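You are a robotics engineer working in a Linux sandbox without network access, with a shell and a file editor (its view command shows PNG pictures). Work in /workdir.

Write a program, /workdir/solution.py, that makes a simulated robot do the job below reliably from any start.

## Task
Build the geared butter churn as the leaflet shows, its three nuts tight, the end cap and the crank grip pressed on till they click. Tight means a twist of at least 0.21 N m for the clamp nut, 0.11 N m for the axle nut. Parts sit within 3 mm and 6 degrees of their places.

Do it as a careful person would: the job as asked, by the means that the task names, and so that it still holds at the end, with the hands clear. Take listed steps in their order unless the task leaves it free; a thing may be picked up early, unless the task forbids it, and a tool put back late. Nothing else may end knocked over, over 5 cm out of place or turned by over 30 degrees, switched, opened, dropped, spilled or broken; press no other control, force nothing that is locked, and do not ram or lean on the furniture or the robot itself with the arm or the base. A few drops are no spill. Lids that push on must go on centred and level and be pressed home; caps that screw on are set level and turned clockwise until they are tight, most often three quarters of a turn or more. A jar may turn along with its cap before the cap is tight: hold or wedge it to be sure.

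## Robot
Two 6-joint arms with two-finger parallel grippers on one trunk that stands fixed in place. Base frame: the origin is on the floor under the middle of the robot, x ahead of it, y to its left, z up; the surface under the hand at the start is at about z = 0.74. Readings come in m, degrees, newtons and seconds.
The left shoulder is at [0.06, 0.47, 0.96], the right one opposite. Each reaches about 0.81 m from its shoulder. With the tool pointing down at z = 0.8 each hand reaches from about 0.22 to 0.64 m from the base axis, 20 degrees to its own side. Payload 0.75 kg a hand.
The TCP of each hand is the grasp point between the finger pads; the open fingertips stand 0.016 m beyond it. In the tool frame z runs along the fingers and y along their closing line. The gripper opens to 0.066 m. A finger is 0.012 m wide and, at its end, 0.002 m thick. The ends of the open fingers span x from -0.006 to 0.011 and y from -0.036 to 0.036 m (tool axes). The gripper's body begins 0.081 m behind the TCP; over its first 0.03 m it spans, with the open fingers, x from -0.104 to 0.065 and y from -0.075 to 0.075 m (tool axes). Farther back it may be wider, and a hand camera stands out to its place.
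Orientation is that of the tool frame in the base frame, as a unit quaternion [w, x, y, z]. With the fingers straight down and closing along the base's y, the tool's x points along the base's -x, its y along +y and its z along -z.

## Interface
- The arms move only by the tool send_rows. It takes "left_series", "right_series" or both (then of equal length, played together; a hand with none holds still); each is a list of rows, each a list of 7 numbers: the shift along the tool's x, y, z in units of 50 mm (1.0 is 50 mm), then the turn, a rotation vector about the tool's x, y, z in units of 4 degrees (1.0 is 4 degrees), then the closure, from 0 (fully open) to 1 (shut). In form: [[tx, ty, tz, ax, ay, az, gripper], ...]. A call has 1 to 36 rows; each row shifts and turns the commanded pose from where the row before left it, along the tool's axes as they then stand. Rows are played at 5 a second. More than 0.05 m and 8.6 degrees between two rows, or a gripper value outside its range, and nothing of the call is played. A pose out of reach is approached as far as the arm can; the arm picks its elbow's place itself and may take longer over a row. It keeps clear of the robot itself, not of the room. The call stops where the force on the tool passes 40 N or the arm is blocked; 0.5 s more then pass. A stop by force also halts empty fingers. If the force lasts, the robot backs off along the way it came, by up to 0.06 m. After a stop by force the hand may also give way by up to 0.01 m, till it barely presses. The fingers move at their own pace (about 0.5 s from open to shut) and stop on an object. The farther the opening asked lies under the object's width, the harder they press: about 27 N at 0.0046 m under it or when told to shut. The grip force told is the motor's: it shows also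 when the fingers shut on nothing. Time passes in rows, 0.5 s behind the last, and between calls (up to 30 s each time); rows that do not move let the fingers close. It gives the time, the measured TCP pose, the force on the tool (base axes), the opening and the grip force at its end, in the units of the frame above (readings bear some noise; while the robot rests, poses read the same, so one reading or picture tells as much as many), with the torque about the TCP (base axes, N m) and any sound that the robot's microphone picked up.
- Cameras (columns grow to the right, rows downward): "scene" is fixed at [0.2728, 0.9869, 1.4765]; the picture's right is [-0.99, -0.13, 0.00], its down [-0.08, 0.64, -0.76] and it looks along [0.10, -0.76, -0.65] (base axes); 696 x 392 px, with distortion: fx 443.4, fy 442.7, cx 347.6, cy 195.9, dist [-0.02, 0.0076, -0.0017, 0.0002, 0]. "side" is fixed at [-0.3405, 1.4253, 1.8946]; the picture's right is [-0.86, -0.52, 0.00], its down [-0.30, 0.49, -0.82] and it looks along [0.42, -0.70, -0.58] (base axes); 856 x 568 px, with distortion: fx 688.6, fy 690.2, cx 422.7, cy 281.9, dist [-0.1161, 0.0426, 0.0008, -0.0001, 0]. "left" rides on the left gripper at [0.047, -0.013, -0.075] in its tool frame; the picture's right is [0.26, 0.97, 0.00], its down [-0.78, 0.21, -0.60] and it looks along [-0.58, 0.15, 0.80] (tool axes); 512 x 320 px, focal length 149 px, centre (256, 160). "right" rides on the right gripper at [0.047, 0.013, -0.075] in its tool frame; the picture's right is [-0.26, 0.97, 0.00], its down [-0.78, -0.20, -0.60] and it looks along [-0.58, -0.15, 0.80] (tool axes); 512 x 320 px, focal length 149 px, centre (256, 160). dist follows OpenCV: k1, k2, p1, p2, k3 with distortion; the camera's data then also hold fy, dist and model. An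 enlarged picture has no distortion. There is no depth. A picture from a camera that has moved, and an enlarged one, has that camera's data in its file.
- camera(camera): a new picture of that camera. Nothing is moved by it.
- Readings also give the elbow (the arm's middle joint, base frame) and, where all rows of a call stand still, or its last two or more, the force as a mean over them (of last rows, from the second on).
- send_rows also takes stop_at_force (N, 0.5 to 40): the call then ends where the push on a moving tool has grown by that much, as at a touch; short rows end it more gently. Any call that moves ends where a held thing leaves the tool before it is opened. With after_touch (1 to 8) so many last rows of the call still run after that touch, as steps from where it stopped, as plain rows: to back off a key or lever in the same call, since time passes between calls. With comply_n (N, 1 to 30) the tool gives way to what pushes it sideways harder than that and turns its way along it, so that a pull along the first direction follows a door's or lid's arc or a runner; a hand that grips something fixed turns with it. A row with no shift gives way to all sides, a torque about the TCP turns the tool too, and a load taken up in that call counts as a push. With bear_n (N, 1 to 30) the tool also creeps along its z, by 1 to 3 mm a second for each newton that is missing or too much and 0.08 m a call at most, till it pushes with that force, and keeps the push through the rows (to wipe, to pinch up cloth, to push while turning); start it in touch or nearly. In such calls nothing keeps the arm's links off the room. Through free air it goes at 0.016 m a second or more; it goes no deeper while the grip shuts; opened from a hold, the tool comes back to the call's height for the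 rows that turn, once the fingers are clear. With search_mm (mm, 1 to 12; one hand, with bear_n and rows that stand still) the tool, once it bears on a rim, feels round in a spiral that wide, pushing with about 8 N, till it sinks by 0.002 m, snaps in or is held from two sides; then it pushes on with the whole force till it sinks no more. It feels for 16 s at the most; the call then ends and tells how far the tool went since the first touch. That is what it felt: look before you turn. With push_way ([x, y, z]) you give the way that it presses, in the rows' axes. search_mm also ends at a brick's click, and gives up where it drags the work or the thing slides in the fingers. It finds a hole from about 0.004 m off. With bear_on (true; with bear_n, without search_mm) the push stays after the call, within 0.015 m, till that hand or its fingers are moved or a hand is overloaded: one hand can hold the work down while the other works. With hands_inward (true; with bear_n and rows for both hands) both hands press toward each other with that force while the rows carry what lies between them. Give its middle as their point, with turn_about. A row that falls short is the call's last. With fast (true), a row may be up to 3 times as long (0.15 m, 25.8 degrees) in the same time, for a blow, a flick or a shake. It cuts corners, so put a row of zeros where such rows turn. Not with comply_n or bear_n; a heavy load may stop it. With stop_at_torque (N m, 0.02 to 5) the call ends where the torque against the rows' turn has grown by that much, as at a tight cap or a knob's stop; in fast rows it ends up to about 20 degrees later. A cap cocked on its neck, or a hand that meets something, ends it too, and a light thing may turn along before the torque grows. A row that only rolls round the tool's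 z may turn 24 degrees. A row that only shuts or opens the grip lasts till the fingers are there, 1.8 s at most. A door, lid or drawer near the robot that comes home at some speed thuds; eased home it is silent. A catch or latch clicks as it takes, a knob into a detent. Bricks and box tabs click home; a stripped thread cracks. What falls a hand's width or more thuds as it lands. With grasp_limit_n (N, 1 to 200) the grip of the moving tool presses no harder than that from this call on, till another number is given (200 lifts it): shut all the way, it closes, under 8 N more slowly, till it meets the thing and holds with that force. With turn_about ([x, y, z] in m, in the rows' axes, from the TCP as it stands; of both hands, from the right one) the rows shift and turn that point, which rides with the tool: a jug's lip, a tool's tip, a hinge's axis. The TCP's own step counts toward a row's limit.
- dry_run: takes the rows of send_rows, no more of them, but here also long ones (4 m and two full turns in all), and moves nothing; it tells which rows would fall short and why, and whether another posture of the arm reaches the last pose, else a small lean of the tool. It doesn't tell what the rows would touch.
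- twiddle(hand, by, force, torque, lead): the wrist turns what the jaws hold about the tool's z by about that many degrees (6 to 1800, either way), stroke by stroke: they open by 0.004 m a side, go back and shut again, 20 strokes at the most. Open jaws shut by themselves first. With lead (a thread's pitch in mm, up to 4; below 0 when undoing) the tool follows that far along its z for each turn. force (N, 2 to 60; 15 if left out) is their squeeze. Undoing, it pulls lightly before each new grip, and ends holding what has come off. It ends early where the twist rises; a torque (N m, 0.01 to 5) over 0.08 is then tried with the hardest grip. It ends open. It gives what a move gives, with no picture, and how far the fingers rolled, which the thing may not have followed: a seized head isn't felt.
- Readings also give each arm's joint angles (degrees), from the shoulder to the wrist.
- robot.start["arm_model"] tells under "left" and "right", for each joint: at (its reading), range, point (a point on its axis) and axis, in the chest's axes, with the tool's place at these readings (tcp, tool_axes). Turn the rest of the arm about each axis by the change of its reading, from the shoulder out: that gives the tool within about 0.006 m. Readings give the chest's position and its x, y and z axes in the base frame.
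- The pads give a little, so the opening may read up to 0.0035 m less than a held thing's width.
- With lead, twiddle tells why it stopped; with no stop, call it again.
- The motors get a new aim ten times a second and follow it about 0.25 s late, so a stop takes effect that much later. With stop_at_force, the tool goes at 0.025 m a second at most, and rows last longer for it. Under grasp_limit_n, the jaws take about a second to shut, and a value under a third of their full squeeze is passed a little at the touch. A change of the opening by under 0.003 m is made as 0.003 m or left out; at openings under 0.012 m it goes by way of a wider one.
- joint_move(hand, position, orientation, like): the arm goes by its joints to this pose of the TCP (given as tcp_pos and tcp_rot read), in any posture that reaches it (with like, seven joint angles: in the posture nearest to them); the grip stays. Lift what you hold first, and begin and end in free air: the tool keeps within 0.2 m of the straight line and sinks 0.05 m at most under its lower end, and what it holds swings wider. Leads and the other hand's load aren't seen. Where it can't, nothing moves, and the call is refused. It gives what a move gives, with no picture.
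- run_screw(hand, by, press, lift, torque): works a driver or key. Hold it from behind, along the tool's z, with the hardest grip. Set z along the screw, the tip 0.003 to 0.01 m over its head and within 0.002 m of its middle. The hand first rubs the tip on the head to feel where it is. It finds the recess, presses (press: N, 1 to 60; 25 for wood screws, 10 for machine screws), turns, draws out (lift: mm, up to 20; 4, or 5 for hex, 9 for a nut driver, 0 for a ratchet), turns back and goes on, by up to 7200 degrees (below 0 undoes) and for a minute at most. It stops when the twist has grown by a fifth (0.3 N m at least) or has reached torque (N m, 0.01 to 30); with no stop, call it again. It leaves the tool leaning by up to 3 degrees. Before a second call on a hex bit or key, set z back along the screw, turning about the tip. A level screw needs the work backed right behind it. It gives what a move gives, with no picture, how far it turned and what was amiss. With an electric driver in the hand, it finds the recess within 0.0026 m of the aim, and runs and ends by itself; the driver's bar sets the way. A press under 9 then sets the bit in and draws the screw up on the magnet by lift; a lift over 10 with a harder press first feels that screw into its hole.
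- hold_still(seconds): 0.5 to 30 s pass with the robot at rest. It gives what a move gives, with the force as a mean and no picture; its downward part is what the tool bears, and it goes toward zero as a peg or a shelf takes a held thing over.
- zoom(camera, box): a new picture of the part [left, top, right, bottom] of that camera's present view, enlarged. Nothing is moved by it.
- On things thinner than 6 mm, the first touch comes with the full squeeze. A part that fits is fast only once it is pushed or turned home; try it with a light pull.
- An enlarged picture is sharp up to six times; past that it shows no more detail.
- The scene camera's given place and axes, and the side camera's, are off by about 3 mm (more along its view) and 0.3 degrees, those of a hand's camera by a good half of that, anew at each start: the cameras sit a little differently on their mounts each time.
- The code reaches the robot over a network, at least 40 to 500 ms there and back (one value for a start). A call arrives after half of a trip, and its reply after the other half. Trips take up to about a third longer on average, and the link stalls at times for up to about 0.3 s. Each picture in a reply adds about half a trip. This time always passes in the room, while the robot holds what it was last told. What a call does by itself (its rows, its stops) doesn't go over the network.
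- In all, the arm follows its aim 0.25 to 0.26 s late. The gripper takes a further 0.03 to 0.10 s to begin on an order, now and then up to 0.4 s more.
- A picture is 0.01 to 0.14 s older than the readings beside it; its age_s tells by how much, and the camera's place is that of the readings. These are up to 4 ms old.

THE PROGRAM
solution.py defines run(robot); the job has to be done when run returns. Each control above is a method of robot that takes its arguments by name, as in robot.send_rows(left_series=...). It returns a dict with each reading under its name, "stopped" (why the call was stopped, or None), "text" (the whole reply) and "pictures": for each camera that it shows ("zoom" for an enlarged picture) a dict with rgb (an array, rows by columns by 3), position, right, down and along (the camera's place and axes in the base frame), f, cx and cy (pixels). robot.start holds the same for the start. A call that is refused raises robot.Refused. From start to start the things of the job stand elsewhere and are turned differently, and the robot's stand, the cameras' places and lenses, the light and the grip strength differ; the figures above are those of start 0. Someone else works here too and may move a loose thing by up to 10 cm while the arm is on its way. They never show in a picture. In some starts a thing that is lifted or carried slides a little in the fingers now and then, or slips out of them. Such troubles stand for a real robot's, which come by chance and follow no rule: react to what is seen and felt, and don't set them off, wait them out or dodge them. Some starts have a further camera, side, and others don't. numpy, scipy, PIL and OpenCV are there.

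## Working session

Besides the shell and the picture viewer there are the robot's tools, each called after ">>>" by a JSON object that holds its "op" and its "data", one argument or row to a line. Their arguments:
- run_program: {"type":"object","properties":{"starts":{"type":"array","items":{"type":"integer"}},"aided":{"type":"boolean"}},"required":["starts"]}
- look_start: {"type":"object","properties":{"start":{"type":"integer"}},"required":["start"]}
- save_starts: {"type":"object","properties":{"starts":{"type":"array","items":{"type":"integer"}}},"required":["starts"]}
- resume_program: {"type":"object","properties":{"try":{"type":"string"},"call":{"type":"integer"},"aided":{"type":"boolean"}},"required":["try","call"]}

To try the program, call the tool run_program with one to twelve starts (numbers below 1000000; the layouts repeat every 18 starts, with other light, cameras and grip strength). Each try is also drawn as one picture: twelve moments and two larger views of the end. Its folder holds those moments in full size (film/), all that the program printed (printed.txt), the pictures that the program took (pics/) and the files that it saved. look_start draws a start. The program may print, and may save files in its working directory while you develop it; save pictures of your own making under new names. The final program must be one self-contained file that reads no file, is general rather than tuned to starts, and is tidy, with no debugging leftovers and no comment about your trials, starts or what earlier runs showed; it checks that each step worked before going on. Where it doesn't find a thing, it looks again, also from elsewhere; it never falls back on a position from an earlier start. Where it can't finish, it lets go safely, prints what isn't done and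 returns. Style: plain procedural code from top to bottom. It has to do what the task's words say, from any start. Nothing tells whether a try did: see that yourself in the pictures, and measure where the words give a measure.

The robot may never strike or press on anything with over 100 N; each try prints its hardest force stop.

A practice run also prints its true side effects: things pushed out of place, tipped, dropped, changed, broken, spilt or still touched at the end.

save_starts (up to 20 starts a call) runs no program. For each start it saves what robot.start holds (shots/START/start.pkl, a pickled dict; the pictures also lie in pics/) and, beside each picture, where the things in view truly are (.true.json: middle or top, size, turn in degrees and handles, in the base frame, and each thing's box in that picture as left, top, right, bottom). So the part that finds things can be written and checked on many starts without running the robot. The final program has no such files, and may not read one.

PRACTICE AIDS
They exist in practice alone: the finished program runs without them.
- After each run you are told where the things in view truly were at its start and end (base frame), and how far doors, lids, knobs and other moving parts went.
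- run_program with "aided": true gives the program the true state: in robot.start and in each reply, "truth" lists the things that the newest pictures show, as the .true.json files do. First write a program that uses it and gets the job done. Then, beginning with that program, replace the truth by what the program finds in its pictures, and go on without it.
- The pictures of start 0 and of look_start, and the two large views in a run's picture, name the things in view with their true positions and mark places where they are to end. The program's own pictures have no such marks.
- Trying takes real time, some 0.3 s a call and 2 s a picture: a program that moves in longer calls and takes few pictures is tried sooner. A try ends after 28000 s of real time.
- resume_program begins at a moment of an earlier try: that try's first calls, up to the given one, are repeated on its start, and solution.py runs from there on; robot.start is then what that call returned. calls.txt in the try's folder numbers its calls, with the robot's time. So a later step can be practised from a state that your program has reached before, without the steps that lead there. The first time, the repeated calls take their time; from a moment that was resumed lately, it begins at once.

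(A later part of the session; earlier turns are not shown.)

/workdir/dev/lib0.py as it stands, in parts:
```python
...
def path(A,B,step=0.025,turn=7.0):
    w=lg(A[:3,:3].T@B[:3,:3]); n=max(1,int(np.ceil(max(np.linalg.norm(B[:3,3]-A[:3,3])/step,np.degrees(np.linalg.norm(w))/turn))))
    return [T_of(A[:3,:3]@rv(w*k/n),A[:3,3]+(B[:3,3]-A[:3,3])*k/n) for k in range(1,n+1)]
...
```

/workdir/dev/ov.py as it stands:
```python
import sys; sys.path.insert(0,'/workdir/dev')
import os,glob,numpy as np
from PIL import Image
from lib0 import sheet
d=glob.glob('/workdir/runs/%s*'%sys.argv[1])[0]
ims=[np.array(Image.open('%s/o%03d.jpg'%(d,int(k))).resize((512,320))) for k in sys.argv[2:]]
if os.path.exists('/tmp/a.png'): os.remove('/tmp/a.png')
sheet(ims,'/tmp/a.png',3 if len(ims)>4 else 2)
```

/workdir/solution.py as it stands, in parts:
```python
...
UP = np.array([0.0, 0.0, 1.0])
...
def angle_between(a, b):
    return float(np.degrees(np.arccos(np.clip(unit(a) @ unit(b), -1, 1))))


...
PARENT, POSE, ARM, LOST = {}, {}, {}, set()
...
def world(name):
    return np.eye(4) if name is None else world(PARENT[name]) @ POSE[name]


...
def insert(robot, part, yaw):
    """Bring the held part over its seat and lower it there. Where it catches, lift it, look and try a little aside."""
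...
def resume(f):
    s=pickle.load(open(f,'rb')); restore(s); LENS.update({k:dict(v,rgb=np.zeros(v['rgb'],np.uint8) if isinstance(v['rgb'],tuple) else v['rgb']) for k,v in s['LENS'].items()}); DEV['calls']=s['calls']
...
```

```bash
cd /workdir; cat src/i_handle.py; cat dev/harness.py dev/xbase.py dev/p.sh dev/mk.sh
```

```text
# ---------------------------------------------------------------- taking and setting down

ON_TABLE = spread_of(3, 0.05, 3, 0.1)
NUDGED = spread_of(6, 0.05, 8, 0.1)
GRIPPED = np.diag(np.r_[np.array([0.7, 1.0, 0.7]) * MM, np.radians([1.5, 1.5, 3])] ** 2)
SLID = np.diag(np.r_[np.array([3, 1, 4]) * MM, np.radians([4, 7, 4])] ** 2)


def hand_over(name, parent, spread):
    """The thing stays where it is, but rides with another parent from now on."""
    H = np.kron(np.eye(2), world(parent)[:3, :3].T) @ sway_between(name, parent)
    pose, rows = inverse(world(parent)) @ world(name), H @ DOUBT
    put(name, parent, pose, 0)
    DOUBT[SLOT[name]] = rows
    DOUBT[:, SLOT[name]] = rows.T
    DOUBT[SLOT[name], SLOT[name]] = rows @ H.T + spread


def expect(robot, hand, part, jump, complaint):
    """Look at the part where it should be. If it isn't there, it counts as lost."""
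    if not look(robot, hand, part, jump):
        forget(part)
        raise Setback(f"the {part} {complaint}")


def gripping(hand, part):
    return ARM[hand]["opening"] > min(0.5 * HOLDS[kind(part)][1], 6) * MM


def see_held(robot, hand, part):
    if not gripping(hand, part):
        raise Setback(f"the {part} isn't in the fingers")
    if not look(robot, hand, part, SLID) and not look(robot, hand, part, 4 * SLID):
        raise Setback(f"the {part} isn't in the fingers as it should be")


def lift(robot, hand, height):
    move(robot, hand, line(hand, world(hand), raised(world(hand), height), 0.01))


def take(robot, hand, part, hold):
    """Pick the part up with the tool at this pose in its axes."""
    make_way(robot, hand)
    set_opening(robot, hand, FULL_OPENING if RADIUS[kind(part)] < 0.04 else 0.045, grasp_limit_n=200)
    travel(robot, hand, raised(world(part) @ hold, HOVER))
    planned = world(part)
    expect(robot, hand, part, NUDGED, "isn't where it was")
    if not tell_apart(part, picture_of(robot, hand, part)) and part == "large gear" or norm(gap(planned, world(part))[:3]) > 0.02:
        raise Setback(f"the {part} lies otherwise than it seemed")
    hold = inverse(world(part)) @ frame((planned @ hold)[:3, :3], (planned @ hold)[:3, 3] + gap(planned, world(part))[:3]) \
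        if part == "small gear" else hold
    settle(robot, hand, raised(world(part) @ hold, 0.024), 2.5 * MM)
    look(robot, hand, part)
    set_opening(robot, hand, open_for(part))
    settle(robot, hand, raised(world(part) @ hold, 0.008), 1.0 * MM)
    settle(robot, hand, world(part) @ hold, 0.8 * MM)
    set_opening(robot, hand, 0)
    hand_over(part, hand, GRIPPED)
    lift(robot, hand, 0.02)
    see_held(robot, hand, part)


def tool_for(part, pose):
    return pose @ inverse(POSE[part])


def release(robot, hand, height=0.03):
    set_opening(robot, hand, ARM[hand]["opening"] + 0.012)
    play(robot, hand, line(hand, world(hand), raised(world(hand), height), 0.008), False)


def set_down(robot, hand, part, place):
    """Rest the held part on the table at this pose."""
    travel(robot, hand, tool_for(part, raised(place, 0.02)))
    see_held(robot, hand, part)
    settle(robot, hand, tool_for(part, raised(place, 0.006)), 3 * MM)
    for depth in np.arange(0.002, 0.03, 0.003):
        goal = tool_for(part, raised(place, -depth))
        play(robot, hand, line(hand, world(hand), goal, 0.004)[-1:], False)
        if world(hand)[2, 3] - goal[2, 3] > 0.0035:
            break
    there = world(part)
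    play(robot, hand, [ARM[hand]["joints"]], False)
    release(robot, hand, 0.03 + max(HEIGHT[kind(part)] - HOLDS[kind(part)][0] * MM - 0.015, 0))
    there = frame(swing(there[:3, 2], place[:3, 2]) @ there[:3, :3], there[:3, 3])
    put(part, None, on_table(part, there), ON_TABLE if upright(part) else spread_of(4, 3, 5, 1))
    expect(robot, hand, part, NUDGED, "isn't where it was set down")


def relocate(robot, part, track=()):
    """Move the part to a better place on the table, off the stand's track. Says whether there is a way to."""
    plan = plan_move(part, track)
    if plan:
        _, hand, hold, place = plan
        if PARENT[part] != hand:
            take(robot, hand, part, hold)
        set_down(robot, hand, part, place)
    return bool(plan)


# ---------------------------------------------------------------- bringing the stand within reach

def drag(robot, rod, way, track, tool):
    """Grip a rod and pull the stand along its track. The command leads the hand by what the load needs."""
    hand, hold = "left", inverse(track[0]) @ tool
    make_way(robot, hand)
    set_opening(robot, hand, 0.045, grasp_limit_n=200)
    travel(robot, hand, raised(world("stand") @ hold, 0.11))
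    expect(robot, hand, "stand", NUDGED, "isn't where it was")
    if norm(gap(track[0], world("stand"))[:3]) > 0.02:
        raise Setback("the stand has been moved")
    for height in (0.07, 0.025, 0):
        settle(robot, hand, raised(world("stand") @ hold, height), 2 * MM)
        look(robot, hand, "stand")
    set_opening(robot, hand, 0)
    if ARM[hand]["opening"] < 0.004:
        release(robot, hand, 0.11)
        raise Setback("the fingers missed the stand's rod")
    start, first, lead = world(hand), world("stand"), np.zeros(6)
    along, distance = about_z(way)[:, 0], norm(rods_of(track[-1])[rod] - rods_of(track[0])[rod])
    for _ in range(int(distance / 0.006) + 12):
        done = (world(hand) - start)[:3, 3] @ along
        if done > distance - 0.004 or ARM[hand]["opening"] < 0.004:
            break
        goal = within_reach(hand, shift(*along * min(done + 0.014, distance)) @ start)
        if play(robot, hand, [goal + lead], False)["stopped"]:
            break
        lead = np.clip(lead + 0.5 * (goal - ARM[hand]["joints"]), -12, 12)
    play(robot, hand, [ARM[hand]["joints"]], False)
    moved = (world(hand) - start)[:3, 3]
    put("stand", None, trailed(first, rod, heading(moved), norm(moved[:2])), spread_of(6, 0.05, 6, 0.1))
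    set_opening(robot, hand, 0.045)
    play(robot, hand, line(hand, world(hand), raised(world(hand), 0.12), 0.012), False)
    expect(robot, hand, "stand", spread_of(15, 0.05, 12, 0.1), "isn't where it was pulled to")


def bring_stand(robot):
    """Clear the stand's way and pull it to where the left hand reaches both rods from straight above."""
    for _ in range(4):
        plan = plan_drag()
        if plan is None:
            raise Setback("the stand can't be brought within reach")
        _, rod, way, track, blockers, tool = plan
        for part in blockers + [part for part in hemmed_in(track[-1]) if part not in blockers]:
            relocate(robot, part, track)
        if tool is None:
            return
        if not in_the_way(track, rod):
            drag(robot, rod, way, track, tool)
    raise Setback("the stand hasn't come within reach")
import pickle, os, sys, traceback
from PIL import Image as _I
np.set_printoptions(suppress=True,linewidth=220,precision=2)
U6=np.array([1e3,1e3,1e3,57.3,57.3,57.3]); _N={'churn stand':'stand','churn jar':'jar','churn paddle':'paddle','shaft bush':'bush'}
DEV={'calls':0,'pic':0,'truth':{},'t0':time.time(),'clock':0,'verbose':1}
def truth_poses(truth):
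    out={}; k=0
    for t in truth or []:
        n=_N.get(t['name'],t['name'])
        if n=='clamp nut': k+=1; n+=' %d'%k
        c=np.array(t['centre']); R=about_z(t['yaw'])
        if n=='crank grip' and t['tilt']>45: R=R@about_y(-87); c=c-R[:,2]*0.024
        else: c[2]=t['foot_top_z'][0]
        if n=='gear plate': c-=R[:,1]*0.009
        out[n]=frame(R,c)
    return out
def vlog(*a):
    with open('v.txt','a') as f: print('[%d %.0fs]'%(DEV['calls'],DEV['clock']),*a,file=f)
def log(*a): print('[%d %.0fs]'%(DEV['calls'],DEV['clock']),*a,flush=True); vlog(*a)
class Rec:
    def __init__(s,r): s.r=r; s.start=r.start; s.Refused=r.Refused; DEV['truth']=r.start.get('truth')
    def __getattr__(s,k):
        f=getattr(s.r,k)
        def g(**kw):
            r=f(**kw); DEV['calls']+=1; DEV['clock']=r.get('clock',DEV['clock'])
            if 'left_ft_force' in r:
                DEV['last']=r
                if k=='send_rows' and not r['stopped'] and DEV.get('loads'):
                    h='left' if 'left_series' in kw else 'right'
                    open('loads.txt','a').write(' '.join('%.4f'%v for v in np.r_[DEV['calls'],h=='left',ARM[h]['aim'],angles(inverse(ARM[h]['shoulder'])@read_pose(r,h)),r[h+'_ft_force'],r[h+'_torque']])+'\n')
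            if r.get('truth'): DEV['truth']=r['truth']
            odd={a:str(b)[:75] for a,b in r.items() if not a.startswith(('left','right','chest','stopped ')) and a not in('clock','text','pictures','truth','stops so far') and b}
            if odd: (vlog if 'torque grew' in str(odd) else log)(k,odd)
            return r
        return g
def show(name,pics,found):
    DEV['pic']+=1; p=pics[0]; im=np.clip(p['rgb']*1.25,0,255).astype(np.uint8)
    for m in found['views'][:1]:
        uv,_=on_picture(m,found['pose'])
        for (u,v),w in zip(np.round(uv).astype(int),m['weight']):
            if 0<=v<im.shape[0] and 0<=u<im.shape[1]: im[v,u]=(0,255,255) if w>0.6 else (255,0,255)
    s='%d %s %.2f'%(DEV['pic'],name,found['match']); cv2.putText(im,s,(3,14),0,0.5,(0,0,0),3); cv2.putText(im,s,(3,14),0,0.5,(255,255,255),1)
    _I.fromarray(im).save('o%03d.jpg'%DEV['pic'],quality=92)
    if DEV.get('keep',0)>1 or found['match']<0.45: pickle.dump(dict(name=name,pics=[{k:v for k,v in q.items() if k!='slopes'} for q in pics],state=state(),pose=found['pose']),open('o%03d.pkl'%DEV['pic'],'wb'))
def state(): return pickle.loads(pickle.dumps(dict(PARENT=PARENT,POSE=POSE,ARM=ARM,LOST=LOST,CLICKED=CLICKED,DOUBT=DOUBT.copy(),step=DEV.get('step'))))
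def restore(s):
    for k in ('PARENT','POSE','ARM','LOST','CLICKED'): globals()[k].clear(); globals()[k].update(s[k])
    DOUBT[:]=s['DOUBT']; DEV['step']=s.get('step')
def checkpoint(tag,quiet=False):
    s=state(); s['calls']=DEV['calls']; s['LENS']={k:dict(v,slopes={},rgb=v['rgb'].shape) for k,v in LENS.items()}; os.makedirs('cp',exist_ok=True); pickle.dump(s,open('cp/%s.pkl'%tag,'wb'))
    if not quiet: log('CHECKPOINT',tag)
def _saving(f):
    def g(*a,**k):
        if DEV.get('keep'): checkpoint(DEV['calls'],True)
        return f(*a,**k)
    return g
travel=_saving(travel); set_opening=_saving(set_opening)
def resume(f):
    s=pickle.load(open(f,'rb')); restore(s); LENS.update({k:dict(v,rgb=np.zeros(v['rgb'],np.uint8) if isinstance(v['rgb'],tuple) else v['rgb']) for k,v in s['LENS'].items()}); DEV['calls']=s['calls']
_examine=examine
def examine(name,pics,extra=0.0):
    T=world(name); f=_examine(name,pics,extra)
    if np.ndim(extra):
        if f['match']>DEV['worth']+0.04: vlog('    wide m%.2f'%f['match'],(gap(T,f['pose'])*U6).round(1))
        return f
    DEV['worth']=f['worth']; show(name,pics,f)
    (log if DEV['verbose'] else vlog)(' o%d'%DEV['pic'],pics[0]['camera'],name,'m%.2f'%f['match'],'n%d'%f['seen'],'z%.1f'%(pics[0]['f']/LENS[pics[0]['camera']]['f']),'d',(gap(T,f['pose'])*U6).round(1),'s%.0f'%((f['match']-f['worth'])/0.004))
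    return f
def tell(*names):
    for t in DEV['truth'] or []:
        n=_N.get(t['name'],t['name'])
        if n in names: vlog('  truth',n,t['centre'],'yaw',t['yaw'],'tilt',t['tilt'],t['foot_top_z'])
def force(hand):
    r=DEV['last']; return 'F%s T%s w%.1f g%.0f'%(r[hand+'_ft_force'],r[hand+'_torque'],r[hand+'_gripper_width']*1e3,r[hand+'_gripper_force'])
def spy(name,after=None):
    f=globals()[name]
    def g(*a,**k):
        r=f(*a,**k); after(r,*a); return r
    globals()[name]=g
def tl(T): return angle_between(T[:3,2],-UP)*(1 if T[2,0]<0.01 else -1)
def verr(part):
    L=[t for t in DEV['truth'] or [] if _N.get(t['name'],t['name'])==kind(part)]
    if not L: return ''
    T=world(part); c=carry(T,(0,9*MM*(part=='gear plate'),HEIGHT[kind(part)]/2)); t=min(L,key=lambda t:norm(c-t['centre']))
    return 'err %s yaw %.0f/%.0f tilt %.0f/%.0f'%(((c-t['centre'])*1e3).round(),heading(T[:3,0]),t['yaw'],angle_between(T[:3,2],UP),t['tilt'])
spy('lower',lambda r,robot,part,seat,top: log('lower',part,'from %.1f'%top,(gap(world(SEATS[part][0])@seat,world(part))*U6).round(1),force('left')))
spy('wriggle',lambda r,robot,part,seat,f: vlog('  wriggle %d sank %.1f'%(f,r),off_seat(part).round(1),force('left')))
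spy('bear',lambda r,robot,poses,point,f: len(poses)<3 and log('  bear %d z %.1f'%(f,world('left')[2,3]*1e3),force('left')))
spy('take',lambda r,robot,hand,part,hold: log('took',hand,part,'tilt %.0f'%tl(world(hand)),'in hand',(gap(inverse(hold),POSE[part])*U6).round(1),'w%.1f'%(ARM[hand]['opening']*1e3)))
spy('set_down',lambda r,robot,hand,part,place: log('set down',part,(gap(place,world(part))*U6).round(1),(world(part)[:2,3]*1e3).round(),verr(part)))
spy('drag',lambda r,robot,rod,way,track,tool: log('dragged',way,'%d mm'%(15*len(track)-15),(gap(track[-1],world('stand'))*U6).round(1),(world('stand')[:2,3]*1e3).round(),verr('stand')))
spy('inspect',lambda r,robot,part: (log('seated',part,off_seat(part).round(1),'%.1f deg'%angle_between(POSE[part][:3,2],UP),part in LOST and 'LOST' or '',verr(part)),tell(kind(part))))
spy('run_down',lambda r,robot,part,h: log('run down',part,'%.1f'%height_over(part)))
spy('grip_nut',lambda r,robot,part,*a: (vlog('nut',off_seat(part).round(1),force('left')),tell(kind(part))))
spy('twist_reading',lambda r,robot,d: (print('%.0f'%(100*r),end=' '),vlog('   twist %.1f %.2f'%(d,r))))
spy('identify',lambda r,robot,camera,part,point: vlog('identify',camera,part,(point[:2]*1e3).round(),r and verr(part),DEV['fits']) or DEV.update(fits=''))
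spy('search',lambda r,robot,*a: a and [vlog(' at',p,(world(p)[:2,3]*1e3).round(),verr(p)) for p in PARTS] and log('surveyed',[p for p in LOST]))
spy('scan',lambda r,robot,camera: log('scan',camera,'missing',missing()))
DEV['fits']=''
_fit=fit
def fit(shape,pose,pics,*a,**k):
    f=_fit(shape,pose,pics,*a,**k)
    if sys._getframe(1).f_code.co_name in('identify','<listcomp>'):
        DEV['fits']+=' %.0f'%(100*f['match'])
        if f['match']>0.4: show('id',pics,f)
    return f
_persevere=persevere
def persevere(robot,step,*a):
    names=[s[1:] for s in STEPS]
    if (step,)+a in names: DEV['step']=names.index((step,)+a); checkpoint('step%d'%DEV['step'],True); log('STEP',DEV['step'],*a,'real %.0f'%(time.time()-DEV['t0']))
    return _persevere(robot,step,*a)
_recover=recover
def recover(robot): checkpoint('rec%d'%DEV['calls'],True); log('RECOVER'); _recover(robot)
_run=run
def go(robot,f=None,last=99,mend=False):
    robot=Rec(robot); DEV['verbose']=0; DEV['keep']=1
    if f is None and last==99: return _run(robot)
    if f: resume(f)
    else: begin(robot.start); persevere(robot,search,2); DEV['step']=0
    if mend: recover(robot)
    for s in STEPS[DEV['step']:last+1]:
        if not persevere(robot,*s[1:]): break
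    if last>=14: withdraw(robot)
#!/bin/bash
# p.sh RUN_start : condensed log
grep -v "send_rows {'stops so far': [^,]*, [^,]*}$\|\] scan " /workdir/runs/$1/printed.txt | sed "s/, 'stops so far.*//; s/ T\[[^]]*\]//; s/ g[0-9]*$//; s/\[ */[/g; s/  */ /g" | cut -c1-${2:-170}
#!/bin/bash
# usage: mk.sh 'go(robot, ...)'
cd /workdir; (cat dev/xbase.py; cat dev/extra.py 2>/dev/null; echo "def run(robot): ${1:-go(robot)}") > /tmp/x.py; python3 dev/build.py /tmp/x.py
```

```bash
cd /workdir; grep -n "^\[5[0-9][0-9] " runs/033_start19/v.txt | cut -c1-200 | sed -n 1,75p; sed -n 530,560p runs/033_start19/calls.txt | cut -c1-200
```

```text
242:[503 650s]  o144 left clamp nut 2 m0.55 n1956 z4.9 d [ 0.2 -0.2  0.2 -0.1  0.1 -1.5] s1
243:[509 657s] nut [-0.1 -0.1  3.6] F[-8.4, 3.2, -0.6] T[-0.06, -0.14, -0.04] w27.2 g9
244:[509 657s]   truth clamp nut [0.526, 0.367, 0.883] yaw -128.0 tilt 0 [0.875, 0.891]
245:[509 657s]   truth clamp nut [0.547, 0.225, 0.884] yaw -139.0 tilt 0 [0.876, 0.892]
246:[513 666s]  o145 left clamp nut 2 m0.54 n1962 z4.8 d [-0.7 -0.2  0.1 -0.   0.1  1.3] s1
247:[519 674s] nut [-0.1 -0.1  2.6] F[-2.5, 0.9, 0.4] T[0.05, -0.08, 0.02] w27.2 g9
248:[519 674s]   truth clamp nut [0.526, 0.367, 0.883] yaw -128.0 tilt 0 [0.875, 0.891]
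249:[519 674s]   truth clamp nut [0.546, 0.224, 0.883] yaw -68.0 tilt 0 [0.875, 0.891]
250:[523 684s]  o146 left clamp nut 2 m0.56 n1947 z5.0 d [-0.9 -0.4  0.3 -0.2 -0.  -0.4] s1
251:[527 689s] nut [-0.1 -0.1  1.7] F[-1.2, 0.8, 0.9] T[0.02, 0.06, -0.06] w27.2 g9
252:[527 689s]   truth clamp nut [0.526, 0.367, 0.883] yaw -128.0 tilt 0 [0.875, 0.891]
253:[527 689s]   truth clamp nut [0.546, 0.224, 0.882] yaw 5.0 tilt 0 [0.874, 0.89]
254:[528 693s] run down clamp nut 2 1.2
255:[530 696s] STEP 7 clamp nut 1 real 887
256:[533 703s]  o147 left gear plate m0.68 n1336 z2.0 d [-0.8 -0.9  1.4 -0.3  0.  -0. ] s3
257:[535 704s]  o148 left clamp nut 1 m0.54 n1935 z6.0 d [ 0.7  0.  -0.3  0.   0.1 -1.1] s3
258:[537 706s]  o149 left clamp nut 1 m0.51 n2212 z6.0 d [ 0.2  0.1  0.   0.  -0.1 -0.4] s1
259:[539 709s] nut [-0.1 -0.4  2.1] F[1.6, -0.4, 4.2] T[0.04, 0.06, -0.03] w27.6 g9
260:[539 709s]   truth clamp nut [0.526, 0.367, 0.883] yaw -128.0 tilt 0 [0.875, 0.891]
261:[539 709s]   truth clamp nut [0.546, 0.224, 0.882] yaw -136.0 tilt 0 [0.874, 0.89]
262:[540 714s] send_rows {'stopped': 'stopped in row 13 (left hand): the torque grew by the amount asked; the com'}
263:[540 714s] run down clamp nut 1 1.1
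264:[543 720s]    twist 3.0 0.06
265:[544 720s]    twist 3.0 0.07
266:[545 721s]    twist 3.0 0.09
267:[546 722s]    twist 3.0 0.07
268:[547 723s]    twist 3.0 0.07
269:[548 724s]    twist 3.0 0.11
270:[549 725s]    twist 3.0 0.05
271:[550 726s]    twist 3.0 0.10
272:[551 726s]    twist 3.0 0.09
273:[554 728s]  o150 left clamp nut 1 m0.06 n1969 z4.8 d [-1.8 -0.6 -0.9 -0.   0.   0. ] s4
274:[557 732s]  o151 left clamp nut 1 m0.05 n1773 z5.2 d [ 2.1  0.1  0.7  0.  -0.1  0. ] s4
275:[557 732s]     wide m0.09 [-4.4 -1.4 -4.4  4.6 -0.9  0.5]
276:[560 737s]  o152 left stand m0.12 n1096 z3.3 d [ 2.3  3.7 -0.5  0.4 -0.2  0.2] s8
277:[561 737s]  o153 left clamp nut 1 m0.04 n1468 z6.0 d [-1.4  0.8 -1.   0.   0.1  0. ] s3
278:[561 737s]     wide m0.12 [-4.7  1.3 -7.5 -0.8 -0.1  1.1]
279:[562 737s]  o154 left clamp nut 1 m0.06 n1133 z4.7 d [-2.6  0.7 -1.   0.   0.2  0. ] s6
280:[562 737s]     wide m0.24 [ 19.6   9.   12.    0.3 -11.1  -3.8]
281:[564 742s]  o155 left stand m0.00 n228 z2.4 d [-0. -0. -0. -0.  0. -0.] s0
282:[565 742s]  o156 left clamp nut 1 m0.05 n1503 z6.0 d [-1.1 -1.6 -0.7 -0.1  0.1 -0. ] s3
283:[565 742s]     wide m0.09 [-2.2 -2.2 -3.3 -4.1 -3.3 -0.2]
284:[566 742s]  o157 left clamp nut 1 m0.06 n1145 z4.6 d [ 1.3  2.   1.   0.1 -0.1 -0. ] s5
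285:[566 742s]     wide m0.09 [-2.3 -2.2 -3.7 -4.7 -3.2 -1.3]
286:[568 750s]  o158 left stand m0.07 n1145 z2.3 d [ 0.3  2.3 -0.6  0.3 -0.   0.1] s2
287:[569 750s]  o159 left clamp nut 1 m0.08 n1482 z6.0 d [-2.4 -1.  -0.7 -0.1  0.1  0.1] s6
288:[569 750s]     wide m0.17 [-2.4  3.3 -4.7 -1.8  0.7 -1.3]
289:[570 750s]  o160 left clamp nut 1 m0.10 n1144 z4.6 d [-2.4 -0.9 -0.4 -0.1  0.1 -0. ] s5
290:[570 750s]     wide m0.19 [-1.4  3.6 -5.3  0.4 -2.8 -4.1]
291:[570 750s] seated clamp nut 1 [-0.1 -0.4  1.1] 0.2 deg LOST err [-30.   2.  -1.] yaw 39/79 tilt 0/0
292:[570 750s]   truth clamp nut [0.553, 0.377, 0.882] yaw 79.0 tilt 0 [0.874, 0.89]
293:[570 750s]   truth clamp nut [0.547, 0.233, 0.882] yaw -147.0 tilt 0 [0.874, 0.89]
294:[570 750s] RECOVER
295:[573 753s] scan scene missing ['clamp nut 1']
296:[575 753s] identify side clamp nut 1 [663. 306.] False  26 21 16 17 19 25 18 25 21 26 26 26 19 17 14 18 17 21 27 25
297:[575 753s] scan side missing ['clamp nut 1']
298:[578 761s]  o161 left stand m0.20 n2347 z4.4 d [ 3.8  5.4  0.8  0.2 -0.4  0.5] s13
299:[579 761s]  o162 left gear plate m0.07 n2108 z6.0 d [ 0.7 -1.   1.6 -0.3 -0.2  0.1] s2
300:[580 761s]  o163 left seal ring m0.08 n271 z6.0 d [-1.5 -4.5 -0.5 -0.3  0.1 -0.3] s7
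301:[581 761s]  o164 left paddle m0.09 n760 z5.2 d [ 0.1  3.2 -0.1  0.2 -0.   0.1] s2
302:[582 761s]  o165 left bush m0.70 n541 z6.0 d [ 2.6 -3.2 -0.9 -0.2 -0.1 -0.2] s3
303:[583 761s]  o166 left end cap m0.91 n127 z6.0 d [ 0.8 -0.7 -0.1 -0.  -0.   0.1] s1
304:[584 761s]  o167 left clamp nut 2 m0.10 n522 z6.0 d [-0.6  0.3 -1.6  0.1  0.1 -0.1] s2
305:[585 761s]  o168 left jar m0.30 n967 z4.9 d [ 2.7  0.3  0.1 -0.1 -0.2  0.3] s6
306:[587 761s] identify left clamp nut 1 [714. 423.] False  27 26 27 29 29 23 21 28 26 23 28 24 25 30 29 25 24 20 22 27
307:[588 761s] identify left clamp nut 1 [687. 426.] False  24 23 29 26 29 25 21 26 23 22 23 19 24 16 26 19 19 24 22 30
308:[588 761s] scan left missing ['clamp nut 1']
309:[589 761s] scan scene missing ['clamp nut 1']
310:[591 761s] identify side clamp nut 1 [663. 306.] False  26 22 17 18 19 25 18 21 27 26 28 27 18 21 15 18 16 20 23 25
311:[591 761s] scan side missing ['clamp nut 1']
312:[595 779s]  o169 right gear plate m0.00 n0 z6.0 d [0. 0. 0. 0. 0. 0.] s250
313:[596 779s]  o170 right seal ring m0.00 n0 z6.0 d [0. 0. 0. 0. 0. 0.] s250
314:[597 779s]  o171 right clamp nut 2 m0.00 n0 z6.0 d [0. 0. 0. 0. 0. 0.] s250
315:[598 779s]  o172 right crank grip m0.82 n631 z6.0 d [-4.6 -2.7  2.9 -0.7 -0.3 -0.6] s5
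316:[599 779s]  o173 right axle nut m0.71 n628 z6.0 d [ 0.6 -0.3  0.6  0.1 -0.2 -0.4] s1
530 695.6 s send_rows
531 696.6 s send_rows
532 703.2 s send_rows
533 703.3 s zoom
534 704.3 s send_rows
535 704.4 s zoom
536 705.9 s send_rows
537 706.0 s zoom
538 707.3 s send_rows
539 709.0 s send_rows
540 714.5 s send_rows
541 716.2 s send_rows
542 718.8 s send_rows
543 719.7 s send_rows
544 720.5 s send_rows
545 721.3 s send_rows
546 722.2 s send_rows
547 723.0 s send_rows
548 723.8 s send_rows
549 724.8 s send_rows
550 725.6 s send_rows
551 726.4 s send_rows
552 727.5 s send_rows
553 728.3 s send_rows
554 728.4 s zoom
555 730.0 s send_rows
556 731.7 s send_rows
557 731.8 s zoom
558 733.5 s send_rows
559 737.2 s send_rows
560 737.4 s zoom
```

```bash
cd /workdir; rm -f /tmp/a.png; python3 dev/ov.py 033_start19 149 150 151 152; ls runs/033_start19 | grep -v "^o[0-9]" ; ls runs/033_start19/cp | sort -n | tr '\n' ' ' | cut -c1-1500
```

```text
calls.txt
cp
film
film.png
pics
printed.txt
solution.py
v.txt
rec1003.pkl rec1147.pkl rec1292.pkl rec1434.pkl rec54.pkl rec570.pkl rec714.pkl rec858.pkl step0.pkl step1.pkl step2.pkl step3.pkl step4.pkl step5.pkl step6.pkl step7.pkl 15.pkl 16.pkl 17.pkl 20.pkl 23.pkl 33.pkl 34.pkl 35.pkl 38.pkl 41.pkl 50.pkl 51.pkl 52.pkl 54.pkl 56.pkl 59.pkl 60.pkl 65.pkl 69.pkl 72.pkl 77.pkl 80.pkl 81.pkl 86.pkl 89.pkl 92.pkl 97.pkl 100.pkl 101.pkl 107.pkl 114.pkl 117.pkl 123.pkl 126.pkl 127.pkl 136.pkl 159.pkl 162.pkl 163.pkl 168.pkl 174.pkl 177.pkl 195.pkl 198.pkl 199.pkl 206.pkl 212.pkl 215.pkl 240.pkl 243.pkl 244.pkl 250.pkl 255.pkl 258.pkl 275.pkl 278.pkl 279.pkl 280.pkl 286.pkl 295.pkl 298.pkl 303.pkl 306.pkl 307.pkl 308.pkl 313.pkl 316.pkl 319.pkl 338.pkl 341.pkl 342.pkl 347.pkl 354.pkl 357.pkl 375.pkl 378.pkl 385.pkl 387.pkl 391.pkl 393.pkl 397.pkl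 399.pkl 403.pkl 405.pkl 411.pkl 413.pkl 421.pkl 423.pkl 427.pkl 429.pkl 431.pkl 432.pkl 437.pkl 440.pkl 443.pkl 460.pkl 463.pkl 472.pkl 474.pkl 478.pkl 480.pkl 485.pkl 487.pkl 492.pkl 494.pkl 498.pkl 500.pkl 508.pkl 510.pkl 518.pkl 520.pkl 526.pkl 528.pkl 530.pkl 531.pkl 538.pkl 540.pkl 551.pkl 554.pkl 557.pkl 558.pkl 562.pkl 566.pkl 570.pkl 571.pkl 575.pkl 576.pkl 591.pkl 592.pkl 593.pkl 602.pkl 603.pkl 604.pkl 619.pkl 620.pkl 633.pkl 634.pkl 641.pkl 642.pkl 643.pkl 656.pkl 657.pkl 658.pkl 668.pkl 669.pkl 670.pkl 684.pkl 685.pkl 686.pkl 700.pkl 701.pkl 702.pkl 714.pkl 715.pkl 719.pkl 720.pkl 735.pkl 736.pkl 737.pkl 746.pkl 747.pkl 748.pkl 763.pkl 764.pkl 777.pkl 778.pkl 785.pkl 786.pkl 787.pkl 800.
```

View /tmp/a.png

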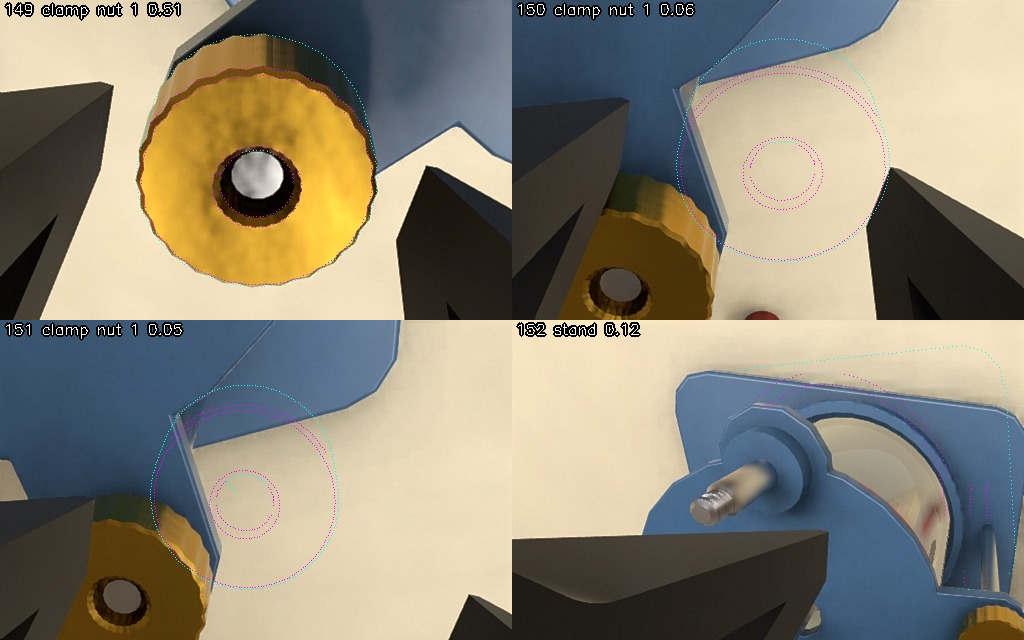

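```bash
cd /workdir; cat > /tmp/t.py <<'E'
import sys,pickle; sys.path.insert(0,'/workdir/dev')
exec(open('/workdir/solution.py').read())
import glob
run=sys.argv[1]
for n in sys.argv[2:]:
    resume('/workdir/runs/%s/cp/%s.pkl'%(run,n)); a=ARM['left']
    print(n,'tool',(world('left')[:3,3]*1e3).round(1),'tilt %.1f'%angle_between(world('left')[:3,2],-UP),'q',a['joints'].round(1),'aim-q',(a['aim']-a['joints']).round(1),'bias',a['bias'].round(1),'w%.1f'%(a['opening']*1e3),'nut1',(world('clamp nut 1')[:3,3]*1e3).round(),'nut2',(world('clamp nut 2')[:3,3]*1e3).round())
E
python3 /tmp/t.py 033_start19 538 540 551 554; grep -n "STEP [78]" -A22 runs/033_start20/v.txt | cut -c1-190 | grep -v "twist" | head -50;  grep -n "LOST" runs/033_start20/v.txt | head -3
```

```text
538 tool [521.9 379.5 893.6] tilt 0.3 q [ -13.1   28.3   81.4    1.4   70.1 -150.1] aim-q [-0.2  0.   0.6  1.1 -0.  -0.6] bias [-0.2 -0.6  0.4  1.1 -0.2 -0.7] w35.2 nut1 [523. 379. 874.] nut2 [545. 237. 873.]
540 tool [529.7 387.4 895.2] tilt 1.8 q [-12.1  28.3  81.2   1.9  68.7 134.8] aim-q [0. 0. 0. 0. 0. 0.] bias [-0.2 -0.6  0.4  1.1 -0.2 -0.7] w18.0 nut1 [523. 379. 873.] nut2 [545. 237. 873.]
551 tool [526.5 383.6 896.2] tilt 1.4 q [-12.6  28.1  81.3   1.7  69.2 -63.7] aim-q [ 0.5  0.2 -0.2  0.1 -0.5  0.8] bias [-0.2 -0.6  0.4  1.1 -0.2 -0.7] w36.8 nut1 [523. 379. 873.] nut2 [545. 237. 873.]
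554 tool [526.6 383.4 896.2] tilt 1.4 q [-12.6  28.1  81.3   1.7  69.2 -69.4] aim-q [ 0.5  0.2 -0.1  0.2 -0.5 -0. ] bias [-0.2 -0.6  0.4  1.1 -0.2 -0.7] w36.8 nut1 [523. 379. 873.] nut2 [545. 237. 873.]
252:[512 637s] STEP 7 clamp nut 1 real 843
253-[515 644s]  o157 left gear plate m0.63 n1008 z2.3 d [-0.8  0.3  0.1 -0.2  0.1 -0.2] s2
254-[517 645s]  o158 left clamp nut 1 m0.56 n1948 z5.8 d [ 0.5 -0.8 -0.2 -0.1 -0.   0.1] s5
255-[520 647s]  o159 left clamp nut 1 m0.51 n2221 z6.0 d [-0.1  0.2  0.1 -0.  -0.  -0.3] s0
256-[523 651s] nut [0.7 0.2 2. ] F[2.1, -2.7, 2.8] T[0.05, 0.23, -0.06] w26.4 g9
257-[523 651s]   truth clamp nut [0.45, 0.26, 0.882] yaw -58.0 tilt 0 [0.874, 0.89]
258-[523 651s]   truth clamp nut [0.438, 0.117, 0.882] yaw 37.0 tilt 0 [0.874, 0.89]
259-[524 655s] send_rows {'stopped': 'stopped in row 8 (left hand): the torque grew by the amount asked; the comm'}
260-[524 655s] run down clamp nut 1 1.5
270-[538 667s]  o160 left clamp nut 1 m0.53 n1942 z4.9 d [-1.3  0.3 -0.3 -0.2  0.2  0.7] s3
271-[544 673s] nut [0.7 0.2 1.4] F[-1.4, -0.8, 0.2] T[-0.15, -0.2, -0.02] w26.4 g30
272-[544 673s]   truth clamp nut [0.449, 0.26, 0.882] yaw -58.0 tilt 0 [0.874, 0.89]
273-[544 673s]   truth clamp nut [0.438, 0.116, 0.882] yaw -123.0 tilt 0 [0.874, 0.89]
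--
315:[591 712s] STEP 8 clamp nut 2 real 982
316-[594 718s]  o163 left gear plate m0.62 n1347 z1.9 d [-1.2 -0.6  0.  -0.1  0.  -0.1] s2
317-[596 719s]  o164 left clamp nut 2 m0.53 n1905 z6.0 d [ 0.5  0.3  0.2  0.1 -0.1  0.5] s2
318-[600 722s]  o165 left clamp nut 2 m0.49 n2220 z6.0 d [ 0.  -0.   0.   0.1 -0.1 -0. ] s0
319-[602 725s] nut [0.4 0.5 1.3] F[0.2, 0.5, 3.1] T[0.13, -0.08, 0.07] w26.4 g8
320-[602 725s]   truth clamp nut [0.449, 0.26, 0.882] yaw -57.0 tilt 0 [0.874, 0.89]
321-[602 725s]   truth clamp nut [0.438, 0.116, 0.882] yaw 174.0 tilt 0 [0.874, 0.89]
322-[603 730s] send_rows {'stopped': 'stopped in row 12 (left hand): the held thing left the tool; the commanded '}
323-[603 730s] run down clamp nut 2 0.3
333-[617 744s]  o166 left gear plate m0.11 n564 z1.6 d [ 0.5 -1.1  0.  -0.1 -0.   0. ] s1
334-[619 745s]  o167 left clamp nut 2 m0.06 n1928 z5.7 d [ 0.4 -0.6  0.2 -0.  -0.  -0. ] s0
335-[622 748s]  o168 left clamp nut 2 m0.05 n1712 z6.0 d [-0.8 -0.6 -0.3 -0.   0.  -0. ] s1
336-[625 753s]  o169 left stand m0.06 n1057 z3.1 d [ 1.8  0.4  0.1  0.  -0.2  0.1] s2
337-[626 753s]  o170 left clamp nut 2 m0.14 n1490 z6.0 d [ 0.7 -1.9  0.8 -0.1 -0.1  0. ] s4
350:[635 766s] seated clamp nut 2 [0.4 0.5 0.3] 0.5 deg LOST err [-40.  -4.  -2.] yaw 6/-76 tilt 0/0
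```

```bash
cd /workdir; dev/p.sh 033_start21 400 | sed -n '/STEP 7/,$p' | head -60; grep -n "twist" runs/033_start20/v.txt | awk '{printf "%s:%s ", $(NF-1), $NF}'
```

```text
[467 796s] STEP 7 clamp nut 1 real 990
[480 825s] run down clamp nut 1 1.4
9 7 8 12 10 8 11 8 14 25 30 27 28 35 28 34 27 32 36 34 36 32 40 38 36 40 34 36 39 35 40 30 32 32 30 42 42 [540 901s] seated clamp nut 1 [0.3 0. 1.4] 0.3 deg err [7. -2. -1.] yaw -30/-127 tilt 0/0
[540 901s] STEP 8 clamp nut 2 real 1183
[552 921s] run down clamp nut 2 1.3
9 11 14 7 7 5 10 4 7 32 33 29 20 14 45 51 [582 959s] seated clamp nut 2 [0.4 -0. 1.3] 0.2 deg err [7. -2. -1.] yaw 9/-131 tilt 0/0
[582 959s] STEP 9 bush real 1265
[594 978s] took left bush tilt -10 in hand [0.2 -0. -0.5 -0.1 -0.4 -0.5] w22.8
[620 1020s] lower bush from 43.0 [0.5 0.3 0.9 0.2 -0. -0.4] F[-1.6, -0.5, 9.7] w22.8
[624 1024s] seated bush [0.1 0.4 0.6] 0.2 deg err [7. -2. -2.] yaw -32/163 tilt 0/0
[624 1024s] STEP 10 small gear real 1379
[636 1043s] took left small gear tilt 0 in hand [-0.4 0.1 -0.5 -0. -0.2 -0.1] w16.8
[658 1075s] lower small gear from 27.0 [0.1 -0.3 0.7 -0. -0.2 -0.2] F[2.5, -0.7, 8.2] w16.8
[662 1080s] seated small gear [0.1 -0.4 0. ] 0.1 deg err [7. -1. -2.] yaw 55/145 tilt 0/0
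[662 1080s] STEP 11 end cap real 1456
[676 1103s] took left end cap tilt 0 in hand [0. -0.1 0.6 -0.4 -1.1 -0. ] w14.6
[694 1132s] lower end cap from 7.0 [-0.2 -0.5 2.6 0. 0.1 -0.3] F[4.7, -3.4, 11.2] w14.6
[706 1150s] send_rows {'heard': 'snap'}
[706 1150s] lower end cap from 2.6 [-0.5 -0.1 2.1 0.1 0.1 -0.5] F[3.4, -2.8, 11.1] w14.6
[718 1164s] lower end cap from 2.1 [-0.8 0.1 0.5 0.1 0.1 0. ] F[-8.1, 5.4, 2.4] w14.6
[722 1168s] seated end cap [-0.1 -0.4 0.3] 0.2 deg err [6. -1. -1.] yaw -55/-113 tilt 0/0
[723 1168s] STEP 12 large gear real 1674
[736 1194s] took right large gear tilt -1 in hand [0.2 0. 1.4 -0.3 -0.3 -0.1] w21.0
[746 1211s] set down large gear [2.4 0.4 -0. 0. 0. 0.9] [322. 0.] err [14. 0. -0.] yaw -37/-50 tilt 0/0
Setback: the large gear lies otherwise than it seemed
[751 1227s] RECOVER
[766 1253s] took left large gear tilt -1 in hand [-0.4 0.2 0.3 -0.2 -0.2 0.2] w20.9
Setback: the place for the large gear isn't seen
[770 1260s] RECOVER
[773 1268s] send_rows {'stopped': 'stopped in row 8 (left hand): the force on the tool passed its limit at 68 '
Setback: stopped in row 8 (left hand): the force on the tool passed its limit at 68 N (the readings are from after the stop); the commanded pose is now the measured one
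[773 1268s] RECOVER
[777 1274s] send_rows {'stopped': 'stopped in row 7 (left hand): the force on the tool passed its limit at 59 '
Setback: stopped in row 7 (left hand): the force on the tool passed its limit at 59 N (the readings are from after the stop); the commanded pose is now the measured one
[777 1274s] RECOVER
[781 1281s] send_rows {'stopped': 'stopped in row 7 (left hand): the force on the tool passed its limit at 52 '
Setback: stopped in row 7 (left hand): the force on the tool passed its limit at 52 N (the readings are from after the stop); the commanded pose is now the measured one
[781 1281s] RECOVER
Setback: the large gear isn't where it was set down
[794 1301s] RECOVER
[829 1355s] took left large gear tilt -1 in hand [0.3 0. 0.5 0.2 -0.2 0.1] w20.9
[851 1389s] lower large gear from 40.0 [1.1 -1. -0.8 -0.3 -0.3 -0.1] F[3.5, -2.2, -1.3] w20.9
[853 1392s] send_rows {'heard': 'thud'
[868 1416s] seated large gear [0. -0. 0.] 0.0 deg LOST err [-152. -48. 141.] yaw 7/160 tilt 0/0
Setback: the large gear doesn't sit as it should
[868 1416s] RECOVER
[887 1447s] took left large gear tilt 20 in hand [1.6 0.2 1.5 -0.3 0.6 0.1] w20.9
[897 1464s] set down large gear [3.1 0.9 -0. 0. -0. -1.3] [583. 381.] err [5. 1. -0.] yaw -141/-141 tilt 0/0
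[912 1487s] took left large gear tilt 1 in hand [0.4 0.1 -0.9 -0.1 0.1 -0. ] w21.1
[913 1491s] send_rows {'stopped': 'stopped in row 5 (left hand): the held thing left the tool; the commanded p'
Setback: stopped in row 5 (left hand): the held thing left the tool; the commanded pose is now the measured one
Not done: the large gear on the axle
Not done: the axle nut on and tight
Not done: the crank grip clicked on
3.0:0.09 3.0:0.08 3.0:0.09 3.0:0.06 3.0:0.08 3.0:0.10 3.0:0.07 3.0:0.07 3.0:0.07 7.0:0.21 6.0:0.21 6.0:0.22 5.7:0.27 4.1:0.29 3.4:0.31 2.7:0.29 2.7:0.32 2.4:0.33 2.1:0.30 2.1:0.33 2.1:0.34 1.7:0.39 0.8:0.33 0.8:0.34 1.7:0.36 1.1:0.35 1.1:0.39 0.8:0.31 0.8:0.35 1.4:0.37 0.8:0.36 0.8:0.34 1.1:0.38 0.8:0.33 0.8:0.36 1.1:0.38 0.8:0.39 0.8:0.38 0.8:0.32 0.8:0.38 6.4:0.41 0.8:0.39 3.0:0.14 3.0:0.11 3.0:0.14 3.0:0.16 3.0:0.16 3.0:0.17 3.0:0.06 3.0:0.14 3.0:0.26 
```

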